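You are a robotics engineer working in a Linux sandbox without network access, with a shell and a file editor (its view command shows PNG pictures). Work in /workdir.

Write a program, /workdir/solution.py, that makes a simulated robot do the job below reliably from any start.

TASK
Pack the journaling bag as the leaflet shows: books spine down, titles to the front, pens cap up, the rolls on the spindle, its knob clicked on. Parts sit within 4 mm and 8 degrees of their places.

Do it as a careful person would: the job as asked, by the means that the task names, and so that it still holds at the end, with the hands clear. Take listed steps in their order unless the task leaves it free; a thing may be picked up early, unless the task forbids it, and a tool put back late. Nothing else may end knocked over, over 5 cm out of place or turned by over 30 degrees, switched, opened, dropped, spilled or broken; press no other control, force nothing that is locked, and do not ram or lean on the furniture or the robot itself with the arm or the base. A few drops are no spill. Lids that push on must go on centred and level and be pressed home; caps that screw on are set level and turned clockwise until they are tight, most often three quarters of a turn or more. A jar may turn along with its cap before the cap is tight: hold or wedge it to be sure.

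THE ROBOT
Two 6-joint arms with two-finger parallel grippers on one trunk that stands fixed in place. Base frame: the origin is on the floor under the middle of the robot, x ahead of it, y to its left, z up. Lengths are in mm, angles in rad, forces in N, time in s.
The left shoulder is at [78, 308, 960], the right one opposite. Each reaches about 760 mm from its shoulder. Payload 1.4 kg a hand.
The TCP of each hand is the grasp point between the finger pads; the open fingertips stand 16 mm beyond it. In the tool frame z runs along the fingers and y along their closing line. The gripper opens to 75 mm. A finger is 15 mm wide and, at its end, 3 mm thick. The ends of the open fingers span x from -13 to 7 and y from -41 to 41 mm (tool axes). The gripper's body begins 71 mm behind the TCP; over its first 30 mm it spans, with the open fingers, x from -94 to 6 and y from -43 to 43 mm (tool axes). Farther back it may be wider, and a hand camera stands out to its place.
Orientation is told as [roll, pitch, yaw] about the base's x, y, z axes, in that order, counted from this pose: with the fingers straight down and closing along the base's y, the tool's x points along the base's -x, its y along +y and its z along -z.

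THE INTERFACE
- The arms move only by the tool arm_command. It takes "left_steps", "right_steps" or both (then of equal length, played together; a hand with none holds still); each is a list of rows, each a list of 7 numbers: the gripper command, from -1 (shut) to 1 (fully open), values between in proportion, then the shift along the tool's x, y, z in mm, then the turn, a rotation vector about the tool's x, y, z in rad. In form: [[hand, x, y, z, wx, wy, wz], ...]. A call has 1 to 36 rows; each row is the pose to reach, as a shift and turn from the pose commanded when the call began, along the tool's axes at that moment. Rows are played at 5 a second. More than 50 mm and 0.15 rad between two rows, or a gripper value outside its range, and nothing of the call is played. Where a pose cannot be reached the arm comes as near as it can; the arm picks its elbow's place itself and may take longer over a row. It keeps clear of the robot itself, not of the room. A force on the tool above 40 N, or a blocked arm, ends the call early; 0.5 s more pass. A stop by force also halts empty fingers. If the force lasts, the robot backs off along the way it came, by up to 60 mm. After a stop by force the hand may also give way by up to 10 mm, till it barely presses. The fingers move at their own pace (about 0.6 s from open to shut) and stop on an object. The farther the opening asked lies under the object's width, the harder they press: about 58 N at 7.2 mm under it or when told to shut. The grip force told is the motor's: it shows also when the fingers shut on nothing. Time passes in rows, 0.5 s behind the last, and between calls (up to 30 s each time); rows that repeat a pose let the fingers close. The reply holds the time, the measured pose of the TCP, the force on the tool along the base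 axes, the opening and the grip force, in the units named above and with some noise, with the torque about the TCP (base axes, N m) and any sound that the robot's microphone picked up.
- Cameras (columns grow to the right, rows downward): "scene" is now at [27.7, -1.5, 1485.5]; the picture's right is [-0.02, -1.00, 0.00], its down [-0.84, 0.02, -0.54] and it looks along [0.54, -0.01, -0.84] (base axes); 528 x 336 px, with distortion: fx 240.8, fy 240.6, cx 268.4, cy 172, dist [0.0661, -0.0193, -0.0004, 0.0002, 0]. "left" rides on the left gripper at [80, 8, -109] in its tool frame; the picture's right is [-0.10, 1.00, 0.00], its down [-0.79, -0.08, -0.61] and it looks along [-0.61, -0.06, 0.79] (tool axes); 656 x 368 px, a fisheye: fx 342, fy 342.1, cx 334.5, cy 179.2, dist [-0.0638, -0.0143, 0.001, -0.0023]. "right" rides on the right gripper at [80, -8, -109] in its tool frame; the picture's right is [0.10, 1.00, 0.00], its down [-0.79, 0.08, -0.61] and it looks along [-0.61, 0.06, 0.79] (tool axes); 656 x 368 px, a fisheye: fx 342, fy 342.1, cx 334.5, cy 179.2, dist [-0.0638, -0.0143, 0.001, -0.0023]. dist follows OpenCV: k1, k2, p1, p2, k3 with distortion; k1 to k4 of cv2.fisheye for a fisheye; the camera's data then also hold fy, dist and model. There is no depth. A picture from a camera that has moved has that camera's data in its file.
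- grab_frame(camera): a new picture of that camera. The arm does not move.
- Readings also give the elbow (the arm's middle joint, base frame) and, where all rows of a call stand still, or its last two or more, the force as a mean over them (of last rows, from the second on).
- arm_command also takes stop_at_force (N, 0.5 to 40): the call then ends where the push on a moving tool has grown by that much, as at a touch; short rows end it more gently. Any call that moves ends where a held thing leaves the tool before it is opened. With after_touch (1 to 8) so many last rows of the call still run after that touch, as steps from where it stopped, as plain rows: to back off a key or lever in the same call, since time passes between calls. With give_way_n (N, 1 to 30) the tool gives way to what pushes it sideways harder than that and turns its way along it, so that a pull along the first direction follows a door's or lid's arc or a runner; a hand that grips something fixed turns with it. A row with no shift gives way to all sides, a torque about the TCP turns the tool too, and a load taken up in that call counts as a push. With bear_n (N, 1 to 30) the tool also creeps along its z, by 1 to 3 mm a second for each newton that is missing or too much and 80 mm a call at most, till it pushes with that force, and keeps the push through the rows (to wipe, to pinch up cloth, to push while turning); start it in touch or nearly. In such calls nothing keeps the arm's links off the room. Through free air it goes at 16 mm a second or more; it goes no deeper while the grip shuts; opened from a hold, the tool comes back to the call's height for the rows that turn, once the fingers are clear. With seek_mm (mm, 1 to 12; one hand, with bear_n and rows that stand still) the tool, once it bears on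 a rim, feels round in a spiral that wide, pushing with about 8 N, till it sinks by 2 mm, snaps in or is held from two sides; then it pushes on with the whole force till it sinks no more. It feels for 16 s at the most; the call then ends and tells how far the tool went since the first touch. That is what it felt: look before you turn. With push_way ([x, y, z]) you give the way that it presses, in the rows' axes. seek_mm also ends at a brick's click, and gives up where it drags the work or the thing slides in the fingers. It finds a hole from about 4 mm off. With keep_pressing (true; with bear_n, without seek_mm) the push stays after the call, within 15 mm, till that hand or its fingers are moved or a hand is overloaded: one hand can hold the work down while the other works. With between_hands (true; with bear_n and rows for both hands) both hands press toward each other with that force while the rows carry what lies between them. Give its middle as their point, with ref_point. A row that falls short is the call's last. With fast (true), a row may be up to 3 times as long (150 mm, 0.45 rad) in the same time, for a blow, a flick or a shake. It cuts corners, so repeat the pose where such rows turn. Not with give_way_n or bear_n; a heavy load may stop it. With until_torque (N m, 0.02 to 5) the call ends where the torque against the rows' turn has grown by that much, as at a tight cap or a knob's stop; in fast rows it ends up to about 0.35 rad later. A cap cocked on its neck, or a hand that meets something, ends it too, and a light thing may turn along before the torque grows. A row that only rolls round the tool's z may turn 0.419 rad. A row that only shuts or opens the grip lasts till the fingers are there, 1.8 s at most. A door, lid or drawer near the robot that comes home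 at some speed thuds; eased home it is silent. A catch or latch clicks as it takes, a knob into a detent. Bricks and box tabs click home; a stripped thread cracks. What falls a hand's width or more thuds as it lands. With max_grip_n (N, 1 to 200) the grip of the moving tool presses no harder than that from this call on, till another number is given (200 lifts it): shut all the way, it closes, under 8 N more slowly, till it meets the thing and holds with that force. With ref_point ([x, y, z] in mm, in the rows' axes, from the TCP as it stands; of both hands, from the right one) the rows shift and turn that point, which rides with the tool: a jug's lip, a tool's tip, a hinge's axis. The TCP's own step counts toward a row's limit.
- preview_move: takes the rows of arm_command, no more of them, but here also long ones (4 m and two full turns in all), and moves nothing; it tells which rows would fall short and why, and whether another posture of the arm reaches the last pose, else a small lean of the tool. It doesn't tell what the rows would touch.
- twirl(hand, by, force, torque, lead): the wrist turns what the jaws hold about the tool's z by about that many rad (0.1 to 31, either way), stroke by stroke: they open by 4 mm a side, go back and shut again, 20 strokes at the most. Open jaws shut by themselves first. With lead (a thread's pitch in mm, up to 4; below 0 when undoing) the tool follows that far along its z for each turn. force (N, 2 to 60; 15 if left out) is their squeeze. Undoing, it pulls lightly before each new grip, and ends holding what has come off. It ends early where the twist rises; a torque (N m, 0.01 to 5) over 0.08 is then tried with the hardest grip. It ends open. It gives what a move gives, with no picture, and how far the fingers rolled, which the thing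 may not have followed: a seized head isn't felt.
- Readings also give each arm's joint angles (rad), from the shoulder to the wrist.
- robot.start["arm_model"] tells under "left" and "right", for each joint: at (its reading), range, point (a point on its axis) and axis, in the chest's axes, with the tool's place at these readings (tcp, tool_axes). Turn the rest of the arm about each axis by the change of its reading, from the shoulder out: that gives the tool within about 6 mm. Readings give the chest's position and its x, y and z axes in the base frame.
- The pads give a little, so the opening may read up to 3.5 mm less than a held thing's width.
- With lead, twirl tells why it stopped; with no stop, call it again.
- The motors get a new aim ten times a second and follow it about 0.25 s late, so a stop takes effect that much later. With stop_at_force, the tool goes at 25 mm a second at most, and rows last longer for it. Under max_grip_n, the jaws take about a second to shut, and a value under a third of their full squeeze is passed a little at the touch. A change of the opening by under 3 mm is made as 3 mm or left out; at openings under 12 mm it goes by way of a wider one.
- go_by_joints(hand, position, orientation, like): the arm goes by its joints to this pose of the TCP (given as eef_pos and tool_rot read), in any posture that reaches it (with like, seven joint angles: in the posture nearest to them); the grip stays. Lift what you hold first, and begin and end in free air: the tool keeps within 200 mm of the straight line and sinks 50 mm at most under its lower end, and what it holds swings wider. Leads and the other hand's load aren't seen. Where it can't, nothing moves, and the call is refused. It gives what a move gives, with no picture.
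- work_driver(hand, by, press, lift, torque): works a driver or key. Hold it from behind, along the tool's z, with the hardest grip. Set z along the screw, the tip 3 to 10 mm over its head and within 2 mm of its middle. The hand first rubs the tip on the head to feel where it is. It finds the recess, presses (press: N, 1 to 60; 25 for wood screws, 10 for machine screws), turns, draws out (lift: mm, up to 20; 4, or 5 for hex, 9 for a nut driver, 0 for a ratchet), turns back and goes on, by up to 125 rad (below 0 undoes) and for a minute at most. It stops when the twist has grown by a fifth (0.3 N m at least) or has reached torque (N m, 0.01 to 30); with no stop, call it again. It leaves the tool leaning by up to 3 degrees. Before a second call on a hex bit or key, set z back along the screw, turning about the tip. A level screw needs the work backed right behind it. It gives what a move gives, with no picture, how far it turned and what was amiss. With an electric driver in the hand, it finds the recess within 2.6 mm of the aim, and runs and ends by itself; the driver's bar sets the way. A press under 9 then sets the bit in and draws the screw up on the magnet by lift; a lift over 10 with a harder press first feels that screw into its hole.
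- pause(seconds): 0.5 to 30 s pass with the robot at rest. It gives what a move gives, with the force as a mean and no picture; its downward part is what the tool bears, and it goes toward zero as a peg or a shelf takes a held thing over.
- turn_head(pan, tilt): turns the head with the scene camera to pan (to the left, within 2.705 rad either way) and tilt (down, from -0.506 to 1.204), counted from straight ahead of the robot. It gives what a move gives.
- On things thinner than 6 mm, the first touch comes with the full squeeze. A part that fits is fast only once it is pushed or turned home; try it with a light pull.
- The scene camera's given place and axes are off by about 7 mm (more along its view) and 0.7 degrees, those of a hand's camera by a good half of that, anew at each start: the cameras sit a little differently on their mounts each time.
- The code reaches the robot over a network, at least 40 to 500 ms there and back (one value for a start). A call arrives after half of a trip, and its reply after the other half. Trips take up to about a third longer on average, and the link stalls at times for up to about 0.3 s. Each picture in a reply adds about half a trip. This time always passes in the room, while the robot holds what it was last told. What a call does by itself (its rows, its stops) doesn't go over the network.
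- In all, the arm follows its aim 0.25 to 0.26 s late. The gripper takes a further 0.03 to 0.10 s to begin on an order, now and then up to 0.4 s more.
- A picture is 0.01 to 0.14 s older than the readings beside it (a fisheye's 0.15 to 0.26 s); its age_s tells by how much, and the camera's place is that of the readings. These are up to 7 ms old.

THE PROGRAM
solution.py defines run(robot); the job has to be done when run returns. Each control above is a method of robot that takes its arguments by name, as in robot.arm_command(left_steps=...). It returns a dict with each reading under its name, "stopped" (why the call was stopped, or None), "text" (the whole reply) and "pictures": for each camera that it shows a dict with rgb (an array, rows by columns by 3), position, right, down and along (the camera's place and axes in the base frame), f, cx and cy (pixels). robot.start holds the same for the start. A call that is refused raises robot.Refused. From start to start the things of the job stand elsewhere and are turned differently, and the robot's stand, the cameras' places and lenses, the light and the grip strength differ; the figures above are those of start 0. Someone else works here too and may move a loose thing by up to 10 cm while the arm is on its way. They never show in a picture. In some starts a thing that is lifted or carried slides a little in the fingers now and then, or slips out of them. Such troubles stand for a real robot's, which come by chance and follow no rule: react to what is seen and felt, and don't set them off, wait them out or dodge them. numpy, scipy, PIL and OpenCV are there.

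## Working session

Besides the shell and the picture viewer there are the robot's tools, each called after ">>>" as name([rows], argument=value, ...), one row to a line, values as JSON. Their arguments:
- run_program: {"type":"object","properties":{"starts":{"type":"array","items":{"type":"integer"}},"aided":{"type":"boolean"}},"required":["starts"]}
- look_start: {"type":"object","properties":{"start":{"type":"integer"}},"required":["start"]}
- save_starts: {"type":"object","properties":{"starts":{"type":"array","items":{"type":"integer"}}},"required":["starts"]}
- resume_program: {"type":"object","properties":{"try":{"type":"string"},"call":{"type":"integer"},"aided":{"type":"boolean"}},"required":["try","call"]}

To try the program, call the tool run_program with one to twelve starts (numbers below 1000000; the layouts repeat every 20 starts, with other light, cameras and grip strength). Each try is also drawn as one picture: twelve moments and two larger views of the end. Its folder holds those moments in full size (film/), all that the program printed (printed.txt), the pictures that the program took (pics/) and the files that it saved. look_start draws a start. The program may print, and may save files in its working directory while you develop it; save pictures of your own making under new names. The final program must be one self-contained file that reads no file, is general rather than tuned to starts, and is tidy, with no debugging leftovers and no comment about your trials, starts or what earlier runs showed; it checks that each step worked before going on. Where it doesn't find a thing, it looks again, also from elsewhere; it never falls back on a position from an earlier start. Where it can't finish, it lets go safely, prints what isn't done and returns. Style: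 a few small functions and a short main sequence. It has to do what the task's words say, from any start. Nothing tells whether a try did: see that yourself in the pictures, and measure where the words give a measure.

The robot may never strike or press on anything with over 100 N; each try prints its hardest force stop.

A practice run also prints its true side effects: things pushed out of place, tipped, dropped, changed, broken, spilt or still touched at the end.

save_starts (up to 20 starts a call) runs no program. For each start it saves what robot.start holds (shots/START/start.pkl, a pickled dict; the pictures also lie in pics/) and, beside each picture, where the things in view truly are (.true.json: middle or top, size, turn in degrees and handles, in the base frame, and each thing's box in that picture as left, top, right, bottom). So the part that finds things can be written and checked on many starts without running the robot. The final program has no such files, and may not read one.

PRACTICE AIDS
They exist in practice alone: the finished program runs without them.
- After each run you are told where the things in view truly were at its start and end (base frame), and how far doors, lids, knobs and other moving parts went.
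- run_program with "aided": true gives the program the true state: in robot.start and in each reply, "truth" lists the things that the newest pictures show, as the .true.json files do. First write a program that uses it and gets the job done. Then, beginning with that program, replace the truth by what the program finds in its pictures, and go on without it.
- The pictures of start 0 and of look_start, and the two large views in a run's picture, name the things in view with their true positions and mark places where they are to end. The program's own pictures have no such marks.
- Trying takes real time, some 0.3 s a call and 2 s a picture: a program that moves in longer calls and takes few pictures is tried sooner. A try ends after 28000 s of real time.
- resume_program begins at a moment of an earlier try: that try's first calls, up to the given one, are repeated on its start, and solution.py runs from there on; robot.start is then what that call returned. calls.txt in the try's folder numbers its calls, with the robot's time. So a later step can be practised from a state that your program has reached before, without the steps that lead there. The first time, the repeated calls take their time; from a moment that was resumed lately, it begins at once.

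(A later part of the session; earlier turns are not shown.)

>>> run_program(starts=[100,80,107,101,102,103,104,105,106,108,87], aided=true)

```text
start 100: the program ran to its end; ended at 373 s after 148 calls; force stops 0; side effects: none; picture: runs/028_start100/film.png
truly, at the start (base frame, mm): journaling bag middle [530.0, -145.0, 805.0], turned -90.0 degrees; ticket album middle [462.0, 110.0, 796.0], turned -95.0 degrees; pocket diary middle [499.0, 106.0, 802.0], turned -95.0 degrees; sketchbook middle [537.0, 103.0, 808.0], turned -95.0 degrees; travel journal middle [575.0, 100.0, 816.0], turned -95.0 degrees; felt pen middle [509.0, -382.0, 823.0], turned -92.0 degrees; felt pen middle [557.0, -331.0, 823.0], turned -92.0 degrees; felt pen middle [462.0, -432.0, 823.0], turned -92.0 degrees; felt pen middle [555.0, -383.0, 823.0], turned -92.0 degrees; felt pen middle [508.0, -434.0, 823.0], turned -92.0 degrees; short ruler middle [515.0, -330.0, 831.0], turned -92.0 degrees; paste stick middle [463.0, -380.0, 810.0], turned -92.0 degrees; sleeved eraser middle [419.0, -327.0, 798.0], turned -92.0 degrees; correction roller middle [397.0, -137.0, 786.0], turned 100.0 degrees; peg stamp middle [615.0, -437.0, 780.0], turned 148.0 degrees; small ink pad middle [502.0, -504.0, 777.0], turned 123.0 degrees
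truly, at the end (base frame, mm): journaling bag middle [528.0, -145.0, 805.0], turned -90.0 degrees; ticket album middle [527.0, -99.0, 805.0], turned -89.0 degrees; pocket diary middle [545.0, -101.0, 811.0], turned -89.0 degrees; sketchbook middle [563.0, -98.0, 817.0], turned -89.0 degrees; travel journal middle [586.0, -99.0, 825.0], turned -90.0 degrees; felt pen middle [509.0, -382.0, 823.0], turned -92.0 degrees; felt pen middle [557.0, -331.0, 823.0], turned -92.0 degrees; felt pen middle [462.0, -432.0, 823.0], turned -92.0 degrees; felt pen middle [555.0, -383.0, 823.0], turned -92.0 degrees; felt pen middle [508.0, -434.0, 823.0], turned -92.0 degrees; short ruler middle [515.0, -330.0, 831.0], turned -92.0 degrees; paste stick middle [463.0, -380.0, 810.0], turned -92.0 degrees; sleeved eraser middle [419.0, -327.0, 798.0], turned -92.0 degrees; correction roller middle [397.0, -137.0, 786.0], turned 100.0 degrees; peg stamp middle [615.0, -437.0, 780.0], turned 148.0 degrees; small ink pad middle [502.0, -504.0, 777.0], turned 123.0 degrees
ticket album True
pocket diary True
sketchbook True
travel journal True
end real 1011s cpu 119s rss 324 {'go_by_joints': 2, 'arm_command': 468, 'turn_head': 2, 'grab_frame': 175}

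start 80: the program ran to its end; ended at 376 s after 152 calls; force stops 0; side effects: none; picture: runs/028_start80/film.png
truly, at the start (base frame, mm): journaling bag middle [530.0, -145.0, 805.0], turned -90.0 degrees; ticket album middle [462.0, 110.0, 796.0], turned -95.0 degrees; pocket diary middle [499.0, 106.0, 802.0], turned -95.0 degrees; sketchbook middle [537.0, 103.0, 808.0], turned -95.0 degrees; travel journal middle [575.0, 100.0, 816.0], turned -95.0 degrees; felt pen middle [509.0, -382.0, 823.0], turned -92.0 degrees; felt pen middle [557.0, -331.0, 823.0], turned -92.0 degrees; felt pen middle [462.0, -432.0, 823.0], turned -92.0 degrees; felt pen middle [555.0, -383.0, 823.0], turned -92.0 degrees; felt pen middle [508.0, -434.0, 823.0], turned -92.0 degrees; short ruler middle [515.0, -330.0, 831.0], turned -92.0 degrees; paste stick middle [463.0, -380.0, 810.0], turned -92.0 degrees; sleeved eraser middle [419.0, -327.0, 798.0], turned -92.0 degrees; correction roller middle [397.0, -137.0, 786.0], turned 100.0 degrees; peg stamp middle [615.0, -437.0, 780.0], turned 148.0 degrees; small ink pad middle [502.0, -504.0, 777.0], turned 123.0 degrees
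truly, at the end (base frame, mm): journaling bag middle [529.0, -145.0, 805.0], turned -90.0 degrees; ticket album middle [528.0, -101.0, 805.0], turned -90.0 degrees; pocket diary middle [545.0, -100.0, 811.0], turned -90.0 degrees; sketchbook middle [565.0, -100.0, 817.0], turned -90.0 degrees; travel journal middle [587.0, -99.0, 825.0], turned -90.0 degrees; felt pen middle [509.0, -382.0, 823.0], turned -92.0 degrees; felt pen middle [557.0, -331.0, 823.0], turned -92.0 degrees; felt pen middle [462.0, -432.0, 823.0], turned -92.0 degrees; felt pen middle [555.0, -383.0, 823.0], turned -92.0 degrees; felt pen middle [508.0, -434.0, 823.0], turned -92.0 degrees; short ruler middle [515.0, -330.0, 831.0], turned -92.0 degrees; paste stick middle [463.0, -380.0, 810.0], turned -92.0 degrees; sleeved eraser middle [419.0, -327.0, 798.0], turned -92.0 degrees; correction roller middle [397.0, -137.0, 786.0], turned 100.0 degrees; peg stamp middle [615.0, -437.0, 780.0], turned 148.0 degrees; small ink pad middle [502.0, -504.0, 777.0], turned 123.0 degrees
ticket album True
pocket diary True
sketchbook True
Trying again: the fingers do not get round the travel journal.
Trying again: the travel journal is not where it was.
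travel journal False
end real 855s cpu 122s rss 311 {'go_by_joints': 3, 'arm_command': 485, 'turn_head': 3, 'grab_frame': 146}

start 107: the program ran to its end; ended at 416 s after 146 calls; force stops 0; side effects: none; picture: runs/028_start107/film.png
truly, at the start (base frame, mm): journaling bag middle [476.0, -162.0, 805.0], turned -90.0 degrees; ticket album middle [476.0, 109.0, 796.0], turned -90.0 degrees; pocket diary middle [514.0, 109.0, 802.0], turned -90.0 degrees; sketchbook middle [552.0, 109.0, 808.0], turned -90.0 degrees; travel journal middle [590.0, 109.0, 816.0], turned -90.0 degrees; felt pen middle [523.0, -395.0, 823.0], turned -90.0 degrees; felt pen middle [569.0, -343.0, 823.0], turned -90.0 degrees; felt pen middle [477.0, -447.0, 823.0], turned -90.0 degrees; felt pen middle [569.0, -395.0, 823.0], turned -90.0 degrees; felt pen middle [523.0, -447.0, 823.0], turned -90.0 degrees; short ruler middle [526.0, -343.0, 831.0], turned -90.0 degrees; paste stick middle [477.0, -395.0, 810.0], turned -90.0 degrees; sleeved eraser middle [431.0, -343.0, 798.0], turned -90.0 degrees; correction roller middle [664.0, -257.0, 786.0], turned 177.0 degrees; peg stamp middle [610.0, -344.0, 780.0], turned -19.0 degrees; small ink pad middle [384.0, -489.0, 777.0], turned -132.0 degrees
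truly, at the end (base frame, mm): journaling bag middle [475.0, -162.0, 805.0], turned -89.0 degrees; ticket album middle [474.0, -115.0, 805.0], turned -89.0 degrees; pocket diary middle [491.0, -118.0, 811.0], turned -89.0 degrees; sketchbook middle [511.0, -116.0, 817.0], turned -90.0 degrees; travel journal middle [590.0, 108.0, 816.0], turned -90.0 degrees; felt pen middle [523.0, -395.0, 823.0], turned -90.0 degrees; felt pen middle [569.0, -343.0, 823.0], turned -90.0 degrees; felt pen middle [477.0, -447.0, 823.0], turned -90.0 degrees; felt pen middle [569.0, -395.0, 823.0], turned -90.0 degrees; felt pen middle [523.0, -447.0, 823.0], turned -90.0 degrees; short ruler middle [526.0, -343.0, 831.0], turned -90.0 degrees; paste stick middle [477.0, -395.0, 810.0], turned -90.0 degrees; sleeved eraser middle [431.0, -343.0, 798.0], turned -90.0 degrees; correction roller middle [664.0, -257.0, 786.0], turned 177.0 degrees; peg stamp middle [610.0, -344.0, 780.0], turned -19.0 degrees; small ink pad middle [384.0, -489.0, 777.0], turned -132.0 degrees
Trying again: the ticket album is not where it was.
ticket album True
pocket diary True
Trying again: the sketchbook is not where it was.
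sketchbook True
Trying again: the fingers do not get round the travel journal.
TIME CAP
CRASH
end real 1083s cpu 135s rss 350 {'go_by_joints': 7, 'arm_command': 496, 'turn_head': 2, 'grab_frame': 166}

start 101: the program ran to its end; ended at 251 s after 73 calls; force stops 0; side effects: none; picture: runs/028_start101/film.png
truly, at the start (base frame, mm): journaling bag middle [524.0, -32.0, 805.0], turned -91.0 degrees; ticket album middle [464.0, 230.0, 796.0], turned -91.0 degrees; pocket diary middle [502.0, 230.0, 802.0], turned -91.0 degrees; sketchbook middle [540.0, 229.0, 808.0], turned -91.0 degrees; travel journal middle [578.0, 228.0, 816.0], turned -91.0 degrees; felt pen middle [494.0, -283.0, 823.0], turned -87.0 degrees; felt pen middle [537.0, -229.0, 823.0], turned -87.0 degrees; felt pen middle [451.0, -337.0, 823.0], turned -87.0 degrees; felt pen middle [540.0, -280.0, 823.0], turned -87.0 degrees; felt pen middle [496.0, -335.0, 823.0], turned -87.0 degrees; short ruler middle [495.0, -231.0, 831.0], turned -87.0 degrees; paste stick middle [448.0, -285.0, 810.0], turned -87.0 degrees; sleeved eraser middle [399.0, -236.0, 798.0], turned -87.0 degrees; correction roller middle [517.0, -381.0, 786.0], turned 46.0 degrees; peg stamp middle [379.0, -130.0, 780.0], turned -25.0 degrees; small ink pad middle [459.0, -404.0, 777.0], turned 174.0 degrees
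truly, at the end (base frame, mm): journaling bag middle [524.0, -32.0, 805.0], turned -91.0 degrees; ticket album middle [523.0, 8.0, 824.0], turned -92.0 degrees; pocket diary middle [502.0, 230.0, 802.0], turned -91.0 degrees; sketchbook middle [540.0, 229.0, 808.0], turned -91.0 degrees; travel journal middle [578.0, 228.0, 816.0], turned -91.0 degrees; felt pen middle [494.0, -283.0, 823.0], turned -87.0 degrees; felt pen middle [537.0, -229.0, 823.0], turned -87.0 degrees; felt pen middle [451.0, -337.0, 823.0], turned -87.0 degrees; felt pen middle [540.0, -280.0, 823.0], turned -87.0 degrees; felt pen middle [496.0, -335.0, 823.0], turned -87.0 degrees; short ruler middle [495.0, -231.0, 831.0], turned -87.0 degrees; paste stick middle [448.0, -285.0, 810.0], turned -87.0 degrees; sleeved eraser middle [399.0, -236.0, 798.0], turned -87.0 degrees; correction roller middle [517.0, -381.0, 786.0], turned 46.0 degrees; peg stamp middle [379.0, -130.0, 780.0], turned -25.0 degrees; small ink pad middle [459.0, -404.0, 777.0], turned 174.0 degrees
ticket album True
end real 773s cpu 101s rss 316 {'go_by_joints': 2, 'arm_command': 282, 'turn_head': 3, 'grab_frame': 122}

start 102: the program ran to its end; ended at 427 s after 143 calls; force stops 0; side effects: none; picture: runs/028_start102/film.png
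truly, at the start (base frame, mm): journaling bag middle [396.0, -40.0, 805.0], turned -95.0 degrees; ticket album middle [330.0, 213.0, 796.0], turned -83.0 degrees; pocket diary middle [368.0, 217.0, 802.0], turned -83.0 degrees; sketchbook middle [405.0, 222.0, 808.0], turned -83.0 degrees; travel journal middle [443.0, 227.0, 816.0], turned -83.0 degrees; felt pen middle [414.0, -294.0, 823.0], turned -94.0 degrees; felt pen middle [464.0, -245.0, 823.0], turned -94.0 degrees; felt pen middle [365.0, -343.0, 823.0], turned -94.0 degrees; felt pen middle [460.0, -297.0, 823.0], turned -94.0 degrees; felt pen middle [411.0, -346.0, 823.0], turned -94.0 degrees; short ruler middle [421.0, -243.0, 831.0], turned -94.0 degrees; paste stick middle [368.0, -291.0, 810.0], turned -94.0 degrees; sleeved eraser middle [326.0, -237.0, 798.0], turned -94.0 degrees; correction roller middle [342.0, -409.0, 786.0], turned 4.0 degrees; peg stamp middle [529.0, -19.0, 780.0], turned 14.0 degrees; small ink pad middle [282.0, -366.0, 777.0], turned 61.0 degrees
truly, at the end (base frame, mm): journaling bag middle [413.0, -65.0, 805.0], turned -95.0 degrees; ticket album middle [417.0, -20.0, 805.0], turned -94.0 degrees; pocket diary middle [368.0, 217.0, 802.0], turned -83.0 degrees; sketchbook middle [405.0, 222.0, 808.0], turned -83.0 degrees; travel journal middle [443.0, 227.0, 816.0], turned -83.0 degrees; felt pen middle [464.0, -245.0, 823.0], turned -94.0 degrees; felt pen middle [460.0, -297.0, 823.0], turned -94.0 degrees; short ruler middle [421.0, -243.0, 831.0], turned -94.0 degrees; paste stick middle [368.0, -291.0, 810.0], turned -94.0 degrees; sleeved eraser middle [326.0, -237.0, 798.0], turned -94.0 degrees; peg stamp middle [529.0, -19.0, 780.0], turned 14.0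 degrees; small ink pad middle [282.0, -366.0, 777.0], turned 61.0 degrees; dotted tape roll middle [427.0, 382.0, 757.0], turned -88.0 degrees; dotted tape roll middle [324.0, 373.0, 757.0], turned -88.0 degrees; dotted tape roll middle [430.0, 485.0, 757.0], turned 24.0 degrees; spindle knob middle [314.0, 439.0, 761.0], turned -50.0 degrees
Trying again: the bag is not where it was.
Trying again: the ticket album is not where it was.
ticket album True
end real 962s cpu 126s rss 337 {'go_by_joints': 3, 'arm_command': 487, 'turn_head': 6, 'grab_frame': 194}

start 103: the program ran to its end; ended at 291 s after 93 calls; force stops 0; side effects: none; picture: runs/028_start103/film.png
truly, at the start (base frame, mm): journaling bag middle [380.0, 5.0, 805.0], turned -90.0 degrees; ticket album middle [365.0, 275.0, 796.0], turned -99.0 degrees; pocket diary middle [402.0, 269.0, 802.0], turned -99.0 degrees; sketchbook middle [440.0, 263.0, 808.0], turned -99.0 degrees; travel journal middle [477.0, 257.0, 816.0], turned -99.0 degrees; felt pen middle [403.0, -233.0, 823.0], turned -86.0 degrees; felt pen middle [445.0, -178.0, 823.0], turned -86.0 degrees; felt pen middle [360.0, -288.0, 823.0], turned -86.0 degrees; felt pen middle [448.0, -230.0, 823.0], turned -86.0 degrees; felt pen middle [406.0, -285.0, 823.0], turned -86.0 degrees; short ruler middle [403.0, -181.0, 831.0], turned -86.0 degrees; paste stick middle [357.0, -236.0, 810.0], turned -86.0 degrees; sleeved eraser middle [307.0, -187.0, 798.0], turned -86.0 degrees; correction roller middle [231.0, -92.0, 786.0], turned 128.0 degrees; peg stamp middle [486.0, -40.0, 780.0], turned 25.0 degrees; small ink pad middle [400.0, -360.0, 777.0], turned -98.0 degrees
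truly, at the end (base frame, mm): journaling bag middle [379.0, 6.0, 805.0], turned -90.0 degrees; ticket album middle [379.0, 52.0, 805.0], turned -90.0 degrees; pocket diary middle [402.0, 269.0, 802.0], turned -99.0 degrees; sketchbook middle [440.0, 263.0, 808.0], turned -99.0 degrees; travel journal middle [477.0, 257.0, 816.0], turned -99.0 degrees; felt pen middle [403.0, -233.0, 823.0], turned -86.0 degrees; felt pen middle [445.0, -178.0, 823.0], turned -86.0 degrees; felt pen middle [360.0, -288.0, 823.0], turned -86.0 degrees; felt pen middle [448.0, -230.0, 823.0], turned -86.0 degrees; felt pen middle [406.0, -285.0, 823.0], turned -86.0 degrees; short ruler middle [403.0, -181.0, 831.0], turned -86.0 degrees; paste stick middle [357.0, -236.0, 810.0], turned -86.0 degrees; sleeved eraser middle [307.0, -187.0, 798.0], turned -86.0 degrees; correction roller middle [231.0, -92.0, 786.0], turned 128.0 degrees; peg stamp middle [486.0, -40.0, 780.0], turned 25.0 degrees; small ink pad middle [400.0, -360.0, 777.0], turned -98.0 degrees
ticket album True
end real 773s cpu 102s rss 334 {'go_by_joints': 2, 'arm_command': 330, 'turn_head': 4, 'grab_frame': 133}

start 104: the program ran to its end; ended at 281 s after 88 calls; force stops 0; side effects: none; picture: runs/028_start104/film.png
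truly, at the start (base frame, mm): journaling bag middle [504.0, -7.0, 805.0], turned -76.0 degrees; ticket album middle [384.0, 269.0, 796.0], turned -96.0 degrees; pocket diary middle [422.0, 265.0, 802.0], turned -96.0 degrees; sketchbook middle [460.0, 260.0, 808.0], turned -96.0 degrees; travel journal middle [498.0, 256.0, 816.0], turned -96.0 degrees; felt pen middle [486.0, -266.0, 823.0], turned -80.0 degrees; felt pen middle [523.0, -206.0, 823.0], turned -80.0 degrees; felt pen middle [450.0, -325.0, 823.0], turned -80.0 degrees; felt pen middle [532.0, -258.0, 823.0], turned -80.0 degrees; felt pen middle [495.0, -317.0, 823.0], turned -80.0 degrees; short ruler middle [481.0, -214.0, 831.0], turned -80.0 degrees; paste stick middle [441.0, -273.0, 810.0], turned -80.0 degrees; sleeved eraser middle [387.0, -230.0, 798.0], turned -80.0 degrees; correction roller middle [340.0, -195.0, 786.0], turned -56.0 degrees; peg stamp middle [334.0, -112.0, 780.0], turned 51.0 degrees; small ink pad middle [325.0, -250.0, 777.0], turned 80.0 degrees
truly, at the end (base frame, mm): journaling bag middle [503.0, -7.0, 805.0], turned -76.0 degrees; ticket album middle [492.0, 37.0, 805.0], turned -76.0 degrees; pocket diary middle [422.0, 265.0, 802.0], turned -96.0 degrees; sketchbook middle [460.0, 261.0, 808.0], turned -96.0 degrees; travel journal middle [497.0, 256.0, 816.0], turned -96.0 degrees; felt pen middle [486.0, -266.0, 823.0], turned -80.0 degrees; felt pen middle [523.0, -206.0, 823.0], turned -80.0 degrees; felt pen middle [450.0, -325.0, 823.0], turned -80.0 degrees; felt pen middle [532.0, -258.0, 823.0], turned -80.0 degrees; felt pen middle [495.0, -317.0, 823.0], turned -80.0 degrees; short ruler middle [481.0, -214.0, 831.0], turned -80.0 degrees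; paste stick middle [441.0, -273.0, 810.0], turned -80.0 degrees; sleeved eraser middle [387.0, -230.0, 798.0], turned -80.0 degrees; correction roller middle [340.0, -195.0, 786.0], turned -56.0 degrees; peg stamp middle [334.0, -112.0, 780.0], turned 51.0 degrees; small ink pad middle [325.0, -250.0, 777.0], turned 80.0 degrees
Trying again: the ticket album has slipped out.
ticket album True
end real 803s cpu 102s rss 320 {'go_by_joints': 6, 'arm_command': 295, 'turn_head': 3, 'grab_frame': 132}

start 105: the program ran to its end; ended at 262 s after 87 calls; force stops 0; side effects: none; picture: runs/028_start105/film.png
truly, at the start (base frame, mm): journaling bag middle [384.0, -46.0, 805.0], turned -90.0 degrees; ticket album middle [270.0, 216.0, 796.0], turned -85.0 degrees; pocket diary middle [308.0, 220.0, 802.0], turned -85.0 degrees; sketchbook middle [346.0, 224.0, 808.0], turned -85.0 degrees; travel journal middle [383.0, 227.0, 816.0], turned -85.0 degrees; felt pen middle [373.0, -295.0, 823.0], turned -90.0 degrees; felt pen middle [419.0, -243.0, 823.0], turned -90.0 degrees; felt pen middle [327.0, -347.0, 823.0], turned -90.0 degrees; felt pen middle [419.0, -295.0, 823.0], turned -90.0 degrees; felt pen middle [373.0, -347.0, 823.0], turned -90.0 degrees; short ruler middle [376.0, -243.0, 831.0], turned -90.0 degrees; paste stick middle [327.0, -295.0, 810.0], turned -90.0 degrees; sleeved eraser middle [281.0, -243.0, 798.0], turned -90.0 degrees; correction roller middle [279.0, -183.0, 786.0], turned -117.0 degrees; peg stamp middle [256.0, -391.0, 780.0], turned -157.0 degrees; small ink pad middle [505.0, -248.0, 777.0], turned 136.0 degrees
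truly, at the end (base frame, mm): journaling bag middle [384.0, -46.0, 805.0], turned -89.0 degrees; ticket album middle [383.0, 0.0, 805.0], turned -90.0 degrees; pocket diary middle [400.0, -1.0, 830.0], turned -89.0 degrees; sketchbook middle [346.0, 224.0, 808.0], turned -85.0 degrees; travel journal middle [383.0, 227.0, 816.0], turned -85.0 degrees; felt pen middle [373.0, -295.0, 823.0], turned -90.0 degrees; felt pen middle [419.0, -243.0, 823.0], turned -90.0 degrees; felt pen middle [327.0, -347.0, 823.0], turned -90.0 degrees; felt pen middle [419.0, -295.0, 823.0], turned -90.0 degrees; felt pen middle [373.0, -347.0, 823.0], turned -90.0 degrees; short ruler middle [376.0, -243.0, 831.0], turned -90.0 degrees; paste stick middle [327.0, -295.0, 810.0], turned -90.0 degrees; sleeved eraser middle [281.0, -243.0, 798.0], turned -90.0 degrees; correction roller middle [279.0, -183.0, 786.0], turned -117.0 degrees; peg stamp middle [256.0, -391.0, 780.0], turned -157.0 degrees; small ink pad middle [505.0, -248.0, 777.0], turned 136.0 degrees
ticket album True
pocket diary True
end real 779s cpu 100s rss 318 {'go_by_joints': 2, 'arm_command': 311, 'turn_head': 4, 'grab_frame': 113}

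start 106: the program ran to its end; ended at 333 s after 120 calls; force stops 0; side effects: none; picture: runs/028_start106/film.png
truly, at the start (base frame, mm): journaling bag middle [434.0, -43.0, 805.0], turned -89.0 degrees; ticket album middle [334.0, 214.0, 796.0], turned -87.0 degrees; pocket diary middle [372.0, 216.0, 802.0], turned -87.0 degrees; sketchbook middle [410.0, 218.0, 808.0], turned -87.0 degrees; travel journal middle [448.0, 220.0, 816.0], turned -87.0 degrees; felt pen middle [410.0, -282.0, 823.0], turned -87.0 degrees; felt pen middle [453.0, -228.0, 823.0], turned -87.0 degrees; felt pen middle [366.0, -336.0, 823.0], turned -87.0 degrees; felt pen middle [456.0, -280.0, 823.0], turned -87.0 degrees; felt pen middle [412.0, -334.0, 823.0], turned -87.0 degrees; short ruler middle [411.0, -230.0, 831.0], turned -87.0 degrees; paste stick middle [364.0, -284.0, 810.0], turned -87.0 degrees; sleeved eraser middle [316.0, -234.0, 798.0], turned -87.0 degrees; correction roller middle [310.0, -157.0, 786.0], turned 5.0 degrees; peg stamp middle [529.0, -209.0, 780.0], turned 113.0 degrees; small ink pad middle [351.0, -407.0, 777.0], turned 168.0 degrees
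truly, at the end (base frame, mm): journaling bag middle [434.0, -43.0, 805.0], turned -89.0 degrees; ticket album middle [433.0, 3.0, 805.0], turned -89.0 degrees; pocket diary middle [449.0, 4.0, 811.0], turned -89.0 degrees; sketchbook middle [410.0, 218.0, 808.0], turned -87.0 degrees; travel journal middle [448.0, 220.0, 816.0], turned -87.0 degrees; felt pen middle [410.0, -282.0, 823.0], turned -87.0 degrees; felt pen middle [453.0, -228.0, 823.0], turned -87.0 degrees; felt pen middle [366.0, -336.0, 823.0], turned -87.0 degrees; felt pen middle [456.0, -280.0, 823.0], turned -87.0 degrees; felt pen middle [412.0, -334.0, 823.0], turned -87.0 degrees; short ruler middle [411.0, -230.0, 831.0], turned -87.0 degrees; paste stick middle [364.0, -284.0, 810.0], turned -87.0 degrees; sleeved eraser middle [316.0, -234.0, 798.0], turned -87.0 degrees; correction roller middle [310.0, -157.0, 786.0], turned 5.0 degrees; peg stamp middle [529.0, -209.0, 780.0], turned 113.0 degrees; small ink pad middle [351.0, -407.0, 777.0], turned 168.0 degrees
ticket album True
pocket diary True
end real 906s cpu 107s rss 308 {'go_by_joints': 2, 'arm_command': 420, 'turn_head': 2, 'grab_frame': 125}

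start 108: the program ran to its end; ended at 356 s after 136 calls; force stops 0; side effects: none; picture: runs/028_start108/film.png
truly, at the start (base frame, mm): journaling bag middle [473.0, -152.0, 805.0], turned -85.0 degrees; ticket album middle [322.0, 126.0, 796.0], turned -99.0 degrees; pocket diary middle [359.0, 121.0, 802.0], turned -99.0 degrees; sketchbook middle [397.0, 115.0, 808.0], turned -99.0 degrees; travel journal middle [435.0, 109.0, 816.0], turned -99.0 degrees; felt pen middle [423.0, -395.0, 823.0], turned -90.0 degrees; felt pen middle [469.0, -343.0, 823.0], turned -90.0 degrees; felt pen middle [377.0, -447.0, 823.0], turned -90.0 degrees; felt pen middle [469.0, -395.0, 823.0], turned -90.0 degrees; felt pen middle [423.0, -447.0, 823.0], turned -90.0 degrees; short ruler middle [426.0, -343.0, 831.0], turned -90.0 degrees; paste stick middle [377.0, -395.0, 810.0], turned -90.0 degrees; sleeved eraser middle [331.0, -343.0, 798.0], turned -90.0 degrees; correction roller middle [518.0, -350.0, 786.0], turned 40.0 degrees; peg stamp middle [274.0, -250.0, 780.0], turned 133.0 degrees; small ink pad middle [284.0, -514.0, 777.0], turned 160.0 degrees
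truly, at the end (base frame, mm): journaling bag middle [472.0, -153.0, 805.0], turned -85.0 degrees; ticket album middle [468.0, -108.0, 805.0], turned -84.0 degrees; pocket diary middle [485.0, -108.0, 811.0], turned -84.0 degrees; sketchbook middle [505.0, -104.0, 817.0], turned -84.0 degrees; travel journal middle [435.0, 109.0, 816.0], turned -99.0 degrees; felt pen middle [469.0, -343.0, 823.0], turned -90.0 degrees; short ruler middle [426.0, -343.0, 831.0], turned -90.0 degrees; sleeved eraser middle [331.0, -343.0, 798.0], turned -90.0 degrees; correction roller middle [518.0, -350.0, 786.0], turned 40.0 degrees; peg stamp middle [274.0, -250.0, 780.0], turned 133.0 degrees; small ink pad middle [284.0, -514.0, 777.0], turned 160.0 degrees; dotted tape roll middle [440.0, 277.0, 757.0], turned -101.0 degrees; dotted tape roll middle [355.0, 282.0, 757.0], turned -98.0 degrees; dotted tape roll middle [480.0, 361.0, 757.0], turned -72.0 degrees; spindle knob middle [362.0, 347.0, 761.0], turned -103.0 degrees; canvas zip pouch middle [721.0, -205.0, 808.0]
ticket album True
pocket diary True
sketchbook True
end real 963s cpu 116s rss 321 {'go_by_joints': 2, 'arm_command': 435, 'turn_head': 3, 'grab_frame': 163}

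start 87: the program ran to its end; ended at 412 s after 134 calls; force stops 0; side effects: none; picture: runs/028_start87/film.png
truly, at the start (base frame, mm): journaling bag middle [476.0, -162.0, 805.0], turned -90.0 degrees; ticket album middle [476.0, 109.0, 796.0], turned -90.0 degrees; pocket diary middle [514.0, 109.0, 802.0], turned -90.0 degrees; sketchbook middle [552.0, 109.0, 808.0], turned -90.0 degrees; travel journal middle [590.0, 109.0, 816.0], turned -90.0 degrees; felt pen middle [523.0, -395.0, 823.0], turned -90.0 degrees; felt pen middle [569.0, -343.0, 823.0], turned -90.0 degrees; felt pen middle [477.0, -447.0, 823.0], turned -90.0 degrees; felt pen middle [569.0, -395.0, 823.0], turned -90.0 degrees; felt pen middle [523.0, -447.0, 823.0], turned -90.0 degrees; short ruler middle [526.0, -343.0, 831.0], turned -90.0 degrees; paste stick middle [477.0, -395.0, 810.0], turned -90.0 degrees; sleeved eraser middle [431.0, -343.0, 798.0], turned -90.0 degrees; correction roller middle [664.0, -257.0, 786.0], turned 177.0 degrees; peg stamp middle [610.0, -344.0, 780.0], turned -19.0 degrees; small ink pad middle [384.0, -489.0, 777.0], turned -132.0 degrees
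truly, at the end (base frame, mm): journaling bag middle [475.0, -162.0, 805.0], turned -89.0 degrees; ticket album middle [474.0, -116.0, 805.0], turned -89.0 degrees; pocket diary middle [492.0, -118.0, 811.0], turned -90.0 degrees; sketchbook middle [510.0, -118.0, 817.0], turned -89.0 degrees; travel journal middle [590.0, 109.0, 816.0], turned -90.0 degrees; felt pen middle [523.0, -395.0, 823.0], turned -90.0 degrees; felt pen middle [569.0, -343.0, 823.0], turned -90.0 degrees; felt pen middle [477.0, -447.0, 823.0], turned -90.0 degrees; felt pen middle [569.0, -395.0, 823.0], turned -90.0 degrees; short ruler middle [526.0, -343.0, 831.0], turned -90.0 degrees; paste stick middle [477.0, -395.0, 810.0], turned -90.0 degrees; sleeved eraser middle [431.0, -343.0, 798.0], turned -90.0 degrees; correction roller middle [664.0, -257.0, 786.0], turned 177.0 degrees; peg stamp middle [610.0, -344.0, 780.0], turned -19.0 degrees; small ink pad middle [384.0, -489.0, 777.0], turned -132.0 degrees; dotted tape roll middle [597.0, 247.0, 757.0], turned -97.0 degrees
ticket album True
pocket diary True
sketchbook True
end real 1014s cpu 115s rss 336 {'go_by_joints': 2, 'arm_command': 468, 'turn_head': 3, 'grab_frame': 160}
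```

```bash
cd /workdir; for s in 101 105 102 87; do echo "--- $s"; sed -n '/SPOILT/,$p' runs/028_start$s/notes.txt | grep -vE "push|appraise" | cut -c1-170 | head -24; done; echo "--- 80"; sed -n '/PLAN travel/,$p' runs/028_start80/notes.txt | grep -vE "push|appraise" | cut -c1-170; echo "--- 107"; sed -n '/PLAN sketch/,$p' runs/028_start107/notes.txt | grep -vE "push|appraise|File|^ " | cut -c1-170;  for s in 103 104 106 108; do echo "--- $s"; sed -n '/SPOILT/,$p' runs/028_start$s/notes.txt | grep -E "SPOILT|PERCH|PLAN|taken|ENTER|SINK|MISHAP|PACKED" | cut -c1-170; done
```

```text
--- 101
[70] SPOILT xyz [21.1 -0.9 -6.8] deg [ 0.3 -9.5 -0.4] F [ 3.2 -2.1  1.8]
[73]   look l bag:0.58/2249/1.0 block:0.54/111/0.2 ticket:0.51/690/0.2 leafle:0.44>0.52/75/2.2 peg st:0.53/156/0.2
[73] ===== ticket album
[73] PACKED ticket album [-0.  -0.2  0. ] [ 1.  -0.1]
--- 105
[84] SPOILT xyz [17.3 -3.5  8.3] deg [ 0.9 -9.8 -0.2] F [ 0.8 -0.9  7.6]
[87]   look l bag:0.57/2153/0.8 block:0.51/99/0.4 pocket:0.37>0.43/682/21.0 leafle:0.30/94/1.7 correc:0.40>0.49/114/3.9 ink pa:0.51/159/0.3
[87] ===== pocket diary
[87] PACKED pocket diary [ 0.  -0.2  0. ] [ 0.6 -0. ]
--- 102
[117] SPOILT xyz [-19.3  -0.3  -6.4] deg [1.7 8.  0.6] F [-2.8  2.   0.7]
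[120] PERCH ticket album 0.19 -> 0.19 [-45.   -0.8  15.   -0.   -0.   -0. ]
[120]   look l bag:0.55/2783/0.8 ticket:0.19>0.21/955/8.8 peg st:0.59/225/0.2
[120] MISHAP the ticket album is not where it was
[121]    slide 80 [-0.3  1.2 81.3] [ 2.  -1.8  0.6]
[122] ===== ticket album
[124] PERCH ticket album 0.09 -> 0.42 [-77.   -0.8  40.6   0.   24.    0. ]
[124]   look l bag:0.45/2531/1.4 block:0.47/226/0.8 ticket:0.09>0.41/965/14.0 peg st:0.55/158/0.2 ink pa:0.45/113/2.0
[124] PLAN ticket album right 0.7 w10 [ 1.  -0.  73.9] [-0.1  0.  -1. ] bag [-45.   -0.8]
[127]   look r bag:0.62/2076/1.5 rack:0.51/189/0.4 ticket:0.53/760/2.7 peg st:0.64/207/1.0
[129]   look r bag:0.59/2894/1.3 ticket:0.50/1244/0.9 peg st:0.55/167/0.4
[132]   look r bag:0.60/2039/1.6 rack:0.61/162/0.4 ticket:0.50/1179/1.6 peg st:0.63/212/0.3
[132] taken 9.4 [ 2.8  0.3  1.1 -0.5  0.6 -0.1]
[132] insertion cost 0.0 gap 0
[134]   look r bag:0.58/2393/1.2 rack:0.64/122/0.2 ticket:0.51/1221/1.3 peg st:0.63/240/0.3
[136]   look r bag:0.58/2512/0.4 rack:0.67/88/0.2 ticket:0.48/1227/0.9 peg st:0.68/219/0.4
[136]    hover [-5.   2.1] [ 5.2 -8. ] xyz [-2.3  2.7 12.7] deg [ 7.4  4.9 -0.1] F [ 2.8  1.5 -0.5]
[139] ENTER ticket album True
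[140]    slide -45 [  0.2   0.4 -39.6] [0.1 0.2 3. ]
[140] SINK ticket album True xyz [ -0.3   0.6 -39.6] deg [ 0.4 -0.   0.3] F [0.1 0.2 3. ]
[143]   look r bag:0.59/2797/1.2 rack:0.48/190/0.7 ticket:0.50/954/1.8 peg st:0.64/245/0.3
[143] PACKED ticket album [-0.1  1.7  0.1] [ 0.4 -0.1]
--- 87
[111] SPOILT xyz [ 15.   -1.8 -10.5] deg [-0.4 -9.8 -0.5] F [ 3.4 -1.2  0.3]
[114] PERCH sketchbook 0.22 -> 0.40 [-21.2  36.   38.    0.  -18.    0. ]
[114]   look l bag:0.49/949/0.7 sketch:0.22>0.39/711/3.6 leafle:0.44>0.49/163/3.6 correc:0.50/150/0.4 peg st:0.50/128/0.2
[114] ===== sketchbook
[114] PLAN sketchbook right 3.5 w14 [  3.1   0.  103.4] [-0.4 -0.  -0.9] bag [-45.  36.]
[117]   look r bag:0.51/2355/2.5 sketch:0.40/1676/3.7 correc:0.59/178/0.4
[119]   look r bag:0.53/2279/0.6 sketch:0.45/1737/3.8 correc:0.52/101/0.3
[122]   look r bag:0.55/1940/1.2 sketch:0.40/2035/1.7 correc:0.58/171/0.5
[122] taken 13.7 [-0.3  0.  -2.5 -0.1  0.2  0. ]
[122] insertion cost 1.4 gap 10
[124]   look r bag:0.56/1832/0.9 sketch:0.43/1967/1.6 correc:0.52/146/0.6
[127]   look r bag:0.58/2110/0.8 sketch:0.40/2018/1.8 correc:0.47/139/0.4
[127]    hover [-5.  -1.3] [5.2 3.6] xyz [-4.1 -1.3 14. ] deg [-3.8  4.7 -0.1] F [-1.5  1.8 -0.9]
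[130] ENTER sketchbook True
[131]    slide -30 [ -0.   -0.4 -31.6] [ 2.  -0.5 -1.2]
[131] SINK sketchbook True xyz [  0.3  -0.2 -31.6] deg [-0.1  0.1 -0.1] F [ 2.  -0.5 -1.2]
[134]   look r bag:0.54/2408/0.9 sketch:0.37/1704/1.8 correc:0.58/104/0.2
[134] PACKED sketchbook [ 0.6 -0.4  0.1] [0.2 0. ]
--- 80
[107] PLAN travel journal left 7.2 w16 [ -7.4   0.  109.1] [ 0.9 -0.  -0.4] bag [-45.   57.3]
[110]   look l bag:0.47>0.52/324/4.7 rack:0.47/137/1.1 travel:0.47/374/3.8
[112]   look l bag:0.51/289/1.3 rack:0.59/679/1.4 travel:0.47/641/4.0
[115]   look l bag:0.52/305/2.9 rack:0.59/766/2.1 travel:0.45>0.52/635/4.0
[118]   look l bag:0.40/277/0.8 rack:0.58/503/2.2 travel:0.47/554/1.4
[119] MISHAP the fingers do not get round the travel journal
[120]    slide 80 [ 0.3  1.4 84.3] [-2.7  0.1  0.6]
[121] ===== travel journal
[121] PLAN travel journal left 7.3 w16 [ -7.4   0.  109.1] [ 0.9 -0.  -0.4] bag [-45.   57.3]
[123] PERCH travel journal 0.17 -> 0.17 [ 2.3 56.3  5.8  0.  -0.1  0.2]
[123]   look l bag:0.28>0.31/362/4.8 travel:0.17>0.45/228/7.8
[123] MISHAP the travel journal is not where it was
[124]    slide 80 [-1.2 -3.5 85. ] [-2.4  0.1 -0.8]
[127]   look l bag:0.46/1191/3.1 rack:0.67/798/1.3 block:0.53/161/1.0 travel:0.49/1065/5.1 leafle:0.70/85/1.0 correc:0.41>0.45/168/1.6
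[127] PLAN travel journal left 7.3 w16 [ -7.4   0.  109.1] [ 0.9  0.  -0.4] bag [-45.   57.3]
[129]   look l bag:0.39>0.47/351/4.9 travel:0.35>0.45/219/3.1
[131]   look l bag:0.52/308/1.2 rack:0.60/743/0.8 travel:0.42>0.52/608/4.8
[134]   look l bag:0.44>0.57/299/1.4 rack:0.61/470/0.4 travel:0.43>0.47/477/2.6
[137]   look l bag:0.43>0.49/306/1.5 rack:0.63/567/0.4 travel:0.43/510/1.0
[140]   look l bag:0.45/381/3.0 travel:0.45>0.49/482/6.7
[140] taken 15.7 [-1.6  0.  -3.  -0.  -0.2  0.3]
[140] insertion cost 2.8 gap 10
[142]   look l bag:0.00/0/0.0 travel:0.51/467/0.5
[145]   look l bag:0.55/159/1.9 travel:0.52/519/0.4
[145]    hover [5.  0.8] [-5.2 -1.6] xyz [ 4.4 -3.6  9.6] deg [ 0.7 -4.5  0.2] F [ 2.9 -0.6 -1.8]
[148] ENTER travel journal True
[149]    slide -30 [ -1.9   0.  -32.6] [-3.5  1.6 -2.2]
[149] SINK travel journal True xyz [  0.7  -0.2 -32.5] deg [ 0.9 -0.4 -0.1] F [-3.5  1.6 -2.2]
[152] PERCH travel journal 0.33 -> 0.33 [-45.   57.3  15.    0.   -0.    0. ]
[152]   look l bag:0.35/224/1.1 travel:0.33/310/8.5 leafle:0.41/136/3.1
[152] PLAN travel journal left 44.0 w16 [-41.   0. 112.] [ 1.   0.  -0.1] bag [-45.   57.3]
[152] FAILED travel journal [ 0.  -0.5  0. ] [ 3.4 -0.1]
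--- 107
[102] PLAN sketchbook left 6.0 w14 [-35.8   0.  101.7] [ 0.7 -0.  -0.7] bag [-45.  36.]
[104] PERCH sketchbook 0.26 -> 0.26 [ 0. 19.  6.  0.  0.  0.]
[104]   look l bag:0.47/785/0.5 rack:0.54/384/1.4 sketch:0.26>0.29/743/5.1 leafle:0.49/108/0.3 correc:0.27>0.35/81/4.1
[104] MISHAP the sketchbook is not where it was
[105]    slide 80 [ 0.9 -0.9 78.7] [-1.3 -1.3  0. ]
[108]   look l rack:0.63/854/0.9 sketch:0.40>0.43/1114/4.9 teal r:0.49/378/1.0 cream :0.59/289/0.7 black :0.38/319/0.8 knob:0.36/135/0.5
[108] PLAN sketchbook left 5.9 w14 [-35.8  -0.  101.7] [ 0.7  0.  -0.7] bag [-45.  36.]
[110] PERCH sketchbook 0.31 -> 0.31 [ 0.  18.4  6.2 -0.3 -0.1  0.1]
[110]   look l bag:0.48/740/1.2 rack:0.57/398/1.2 sketch:0.31/594/1.6 leafle:0.47/108/0.2 correc:0.27>0.37/78/2.1
[112]   look l bag:0.47/423/4.5 rack:0.59/752/0.8 sketch:0.35/717/1.0 leafle:0.50/77/0.1
[115]   look l bag:0.40/333/5.2 rack:0.51/902/0.5 sketch:0.44/564/0.6 leafle:0.56/69/0.2
[118]   look l bag:0.53/350/1.4 rack:0.57/641/0.5 sketch:0.46/521/2.3
[118] taken 13.5 [ 0.8 -0.1  1.1  0.4  0.6 -0.1]
[118] insertion cost 2.5 gap 16
[120]   look l bag:0.46/734/1.1 block:0.49/136/2.7 sketch:0.46/529/0.5 leafle:0.41>0.46/104/1.8 correc:0.52/96/0.2 peg st:0.35>0.38/120/1.0 ink pa:0.55/81/2.7
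[123]   look l bag:0.49/1335/1.0 sketch:0.45/531/0.1 correc:0.35>0.38/193/3.8 peg st:0.39/130/0.5
[123]    hover [5.  0.8] [-5.2 -1.6] xyz [5.1 0.6 8.2] deg [ 1.9 -4.7 -0.1] F [ 2.9 -1.7 -1.2]
[126] ENTER sketchbook True
[127]    slide -24 [  0.8  -1.9 -17.3] [ 3.2 -1.7 -1.3]
[128]    slide -36 [  3.6  -3.3 -33.7] [-1.8  1.1 -4.3]
[128] SINK sketchbook True xyz [  5.4   6.6 -32.9] deg [ 1.8 -1.2 -0.3] F [-1.8  1.1 -4.3]
[131] PERCH sketchbook 0.31 -> 0.31 [-45.  36.  15.   0.   0.   0.]
[131]   look l bag:0.46/1347/0.5 block:0.35>0.40/115/1.3 sketch:0.32/547/2.7 leafle:0.45>0.50/133/3.1 correc:0.43/195/0.6 peg st:0.39>0.42/134/0.7
[131] PACKED sketchbook [-0.1 -0.1  0.2] [-0.1  0. ]
[131] ===== travel journal
[131] PLAN travel journal left 6.1 w16 [ -7.4   0.  109.1] [ 0.9  0.  -0.4] bag [-45.   57.3]
[133]   look l bag:0.60/272/0.5 travel:0.42/383/2.5 leafle:0.46>0.50/62/1.4 correc:0.32>0.38/90/5.9 peg st:0.42/84/0.1
[135]   look l bag:0.60/229/2.8 rack:0.48/780/2.0 travel:0.54/637/2.4 correc:0.41>0.45/140/1.5
[139] PERCH travel journal 0.06 -> 0.37 [-26.4  57.   19.    0.    9.2   0. ]
[139]   look l bag:0.06>0.12/251/6.0 rack:0.10/869/5.2 travel:0.06>0.36/920/11.2 correc:0.06>0.18/140/7.4 peg st:0.20>0.38/78/7.7
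[142] PERCH travel journal 0.10 -> 0.54 [ 0. 57.  6.  0.  0.  0.]
[142]   look l bag:0.61/275/0.6 rack:0.47/602/1.1 travel:0.10>0.20/560/12.2 correc:0.41>0.45/143/2.1
[143] MISHAP the fingers do not get round the travel journal
[144]    slide 80 [-1.9  0.6 77. ] [-2.6 -0.9 -1.7]
[145] PLAN travel journal left 6.6 w16 [ -7.4  -0.  109.1] [ 0.9 -0.  -0.4] bag [-45.   57.3]
Traceback (most recent call last):
TimeoutError
--- 103
[71] SPOILT xyz [25.1 -0.6 -6.8] deg [-0.1 -9.5 -0.6] F [0.6 0.7 4.9]
[75] PLAN ticket album left 1.2 w10 [-1.   0.  73.9] [ 0.1 -0.  -1. ] bag [-45.   -0.8]
[77] PERCH ticket album 0.17 -> 0.46 [ 26.  -57.   19.5   0.  -12.4   0. ]
[82] taken 9.4 [-1.2 -0.   3.6  0.1  0.4 -0.1]
[89] ENTER ticket album True
[90] SINK ticket album True xyz [  2.   -0.4 -41.5] deg [ 0.1 -0.2 -0.2] F [ 0.  -0.6  4.5]
[93] PACKED ticket album [-0.1  1.  -0.1] [ 0. -0.]
--- 104
--- 106
[85] SPOILT xyz [-32.3   0.7  -6.9] deg [-0.1  9.9  0.2] F [ 1.  -0.9  4.2]
[89] PERCH pocket diary 0.14 -> 0.48 [-36.  -19.   20.5   0.   11.8   0. ]
[89] PLAN pocket diary left 2.9 w12 [-2.1  0.  90.7] [ 0.3  0.  -1. ] bag [-45.   16.7]
[96] taken 11.4 [-0.7 -0.1  2.4  0.2 -0.1  0.2]
[104] ENTER pocket diary False
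[110] ENTER pocket diary False
[116] ENTER pocket diary True
[117] SINK pocket diary True xyz [  1.6   0.6 -24.9] deg [-0.2 -0.3  0.1] F [ 1.6 -0.6 -1.9]
[120] PACKED pocket diary [-0.1 -0.  -0. ] [ 0.2 -0. ]
--- 108
[111] SPOILT xyz [18.1  1.1 -5.7] deg [ 0.5 -7.9 -0.2] F [-1.8 -2.6 -1.4]
[115] PERCH sketchbook 0.15 -> 0.45 [ 26.3  19.   19.1   0.  -10.1   0. ]
[115] PLAN sketchbook right 3.3 w14 [ 4.  -0.  97.9] [-0.5  0.  -0.9] bag [-45.  36.]
[125] taken 13.4 [-2.3  0.1 -0.5  0.1 -0.6 -0. ]
[132] ENTER sketchbook True
[133] SINK sketchbook True xyz [ -0.2   1.2 -24.7] deg [0.2 0.2 0.3] F [ 3.5  0.8 -1.9]
[136] PERCH sketchbook 0.31 -> 0.31 [-45.  36.  15.  -0.  -0.   0.]
[136] PACKED sketchbook [-0.7  0.3  0.1] [-0.2  0.1]
```

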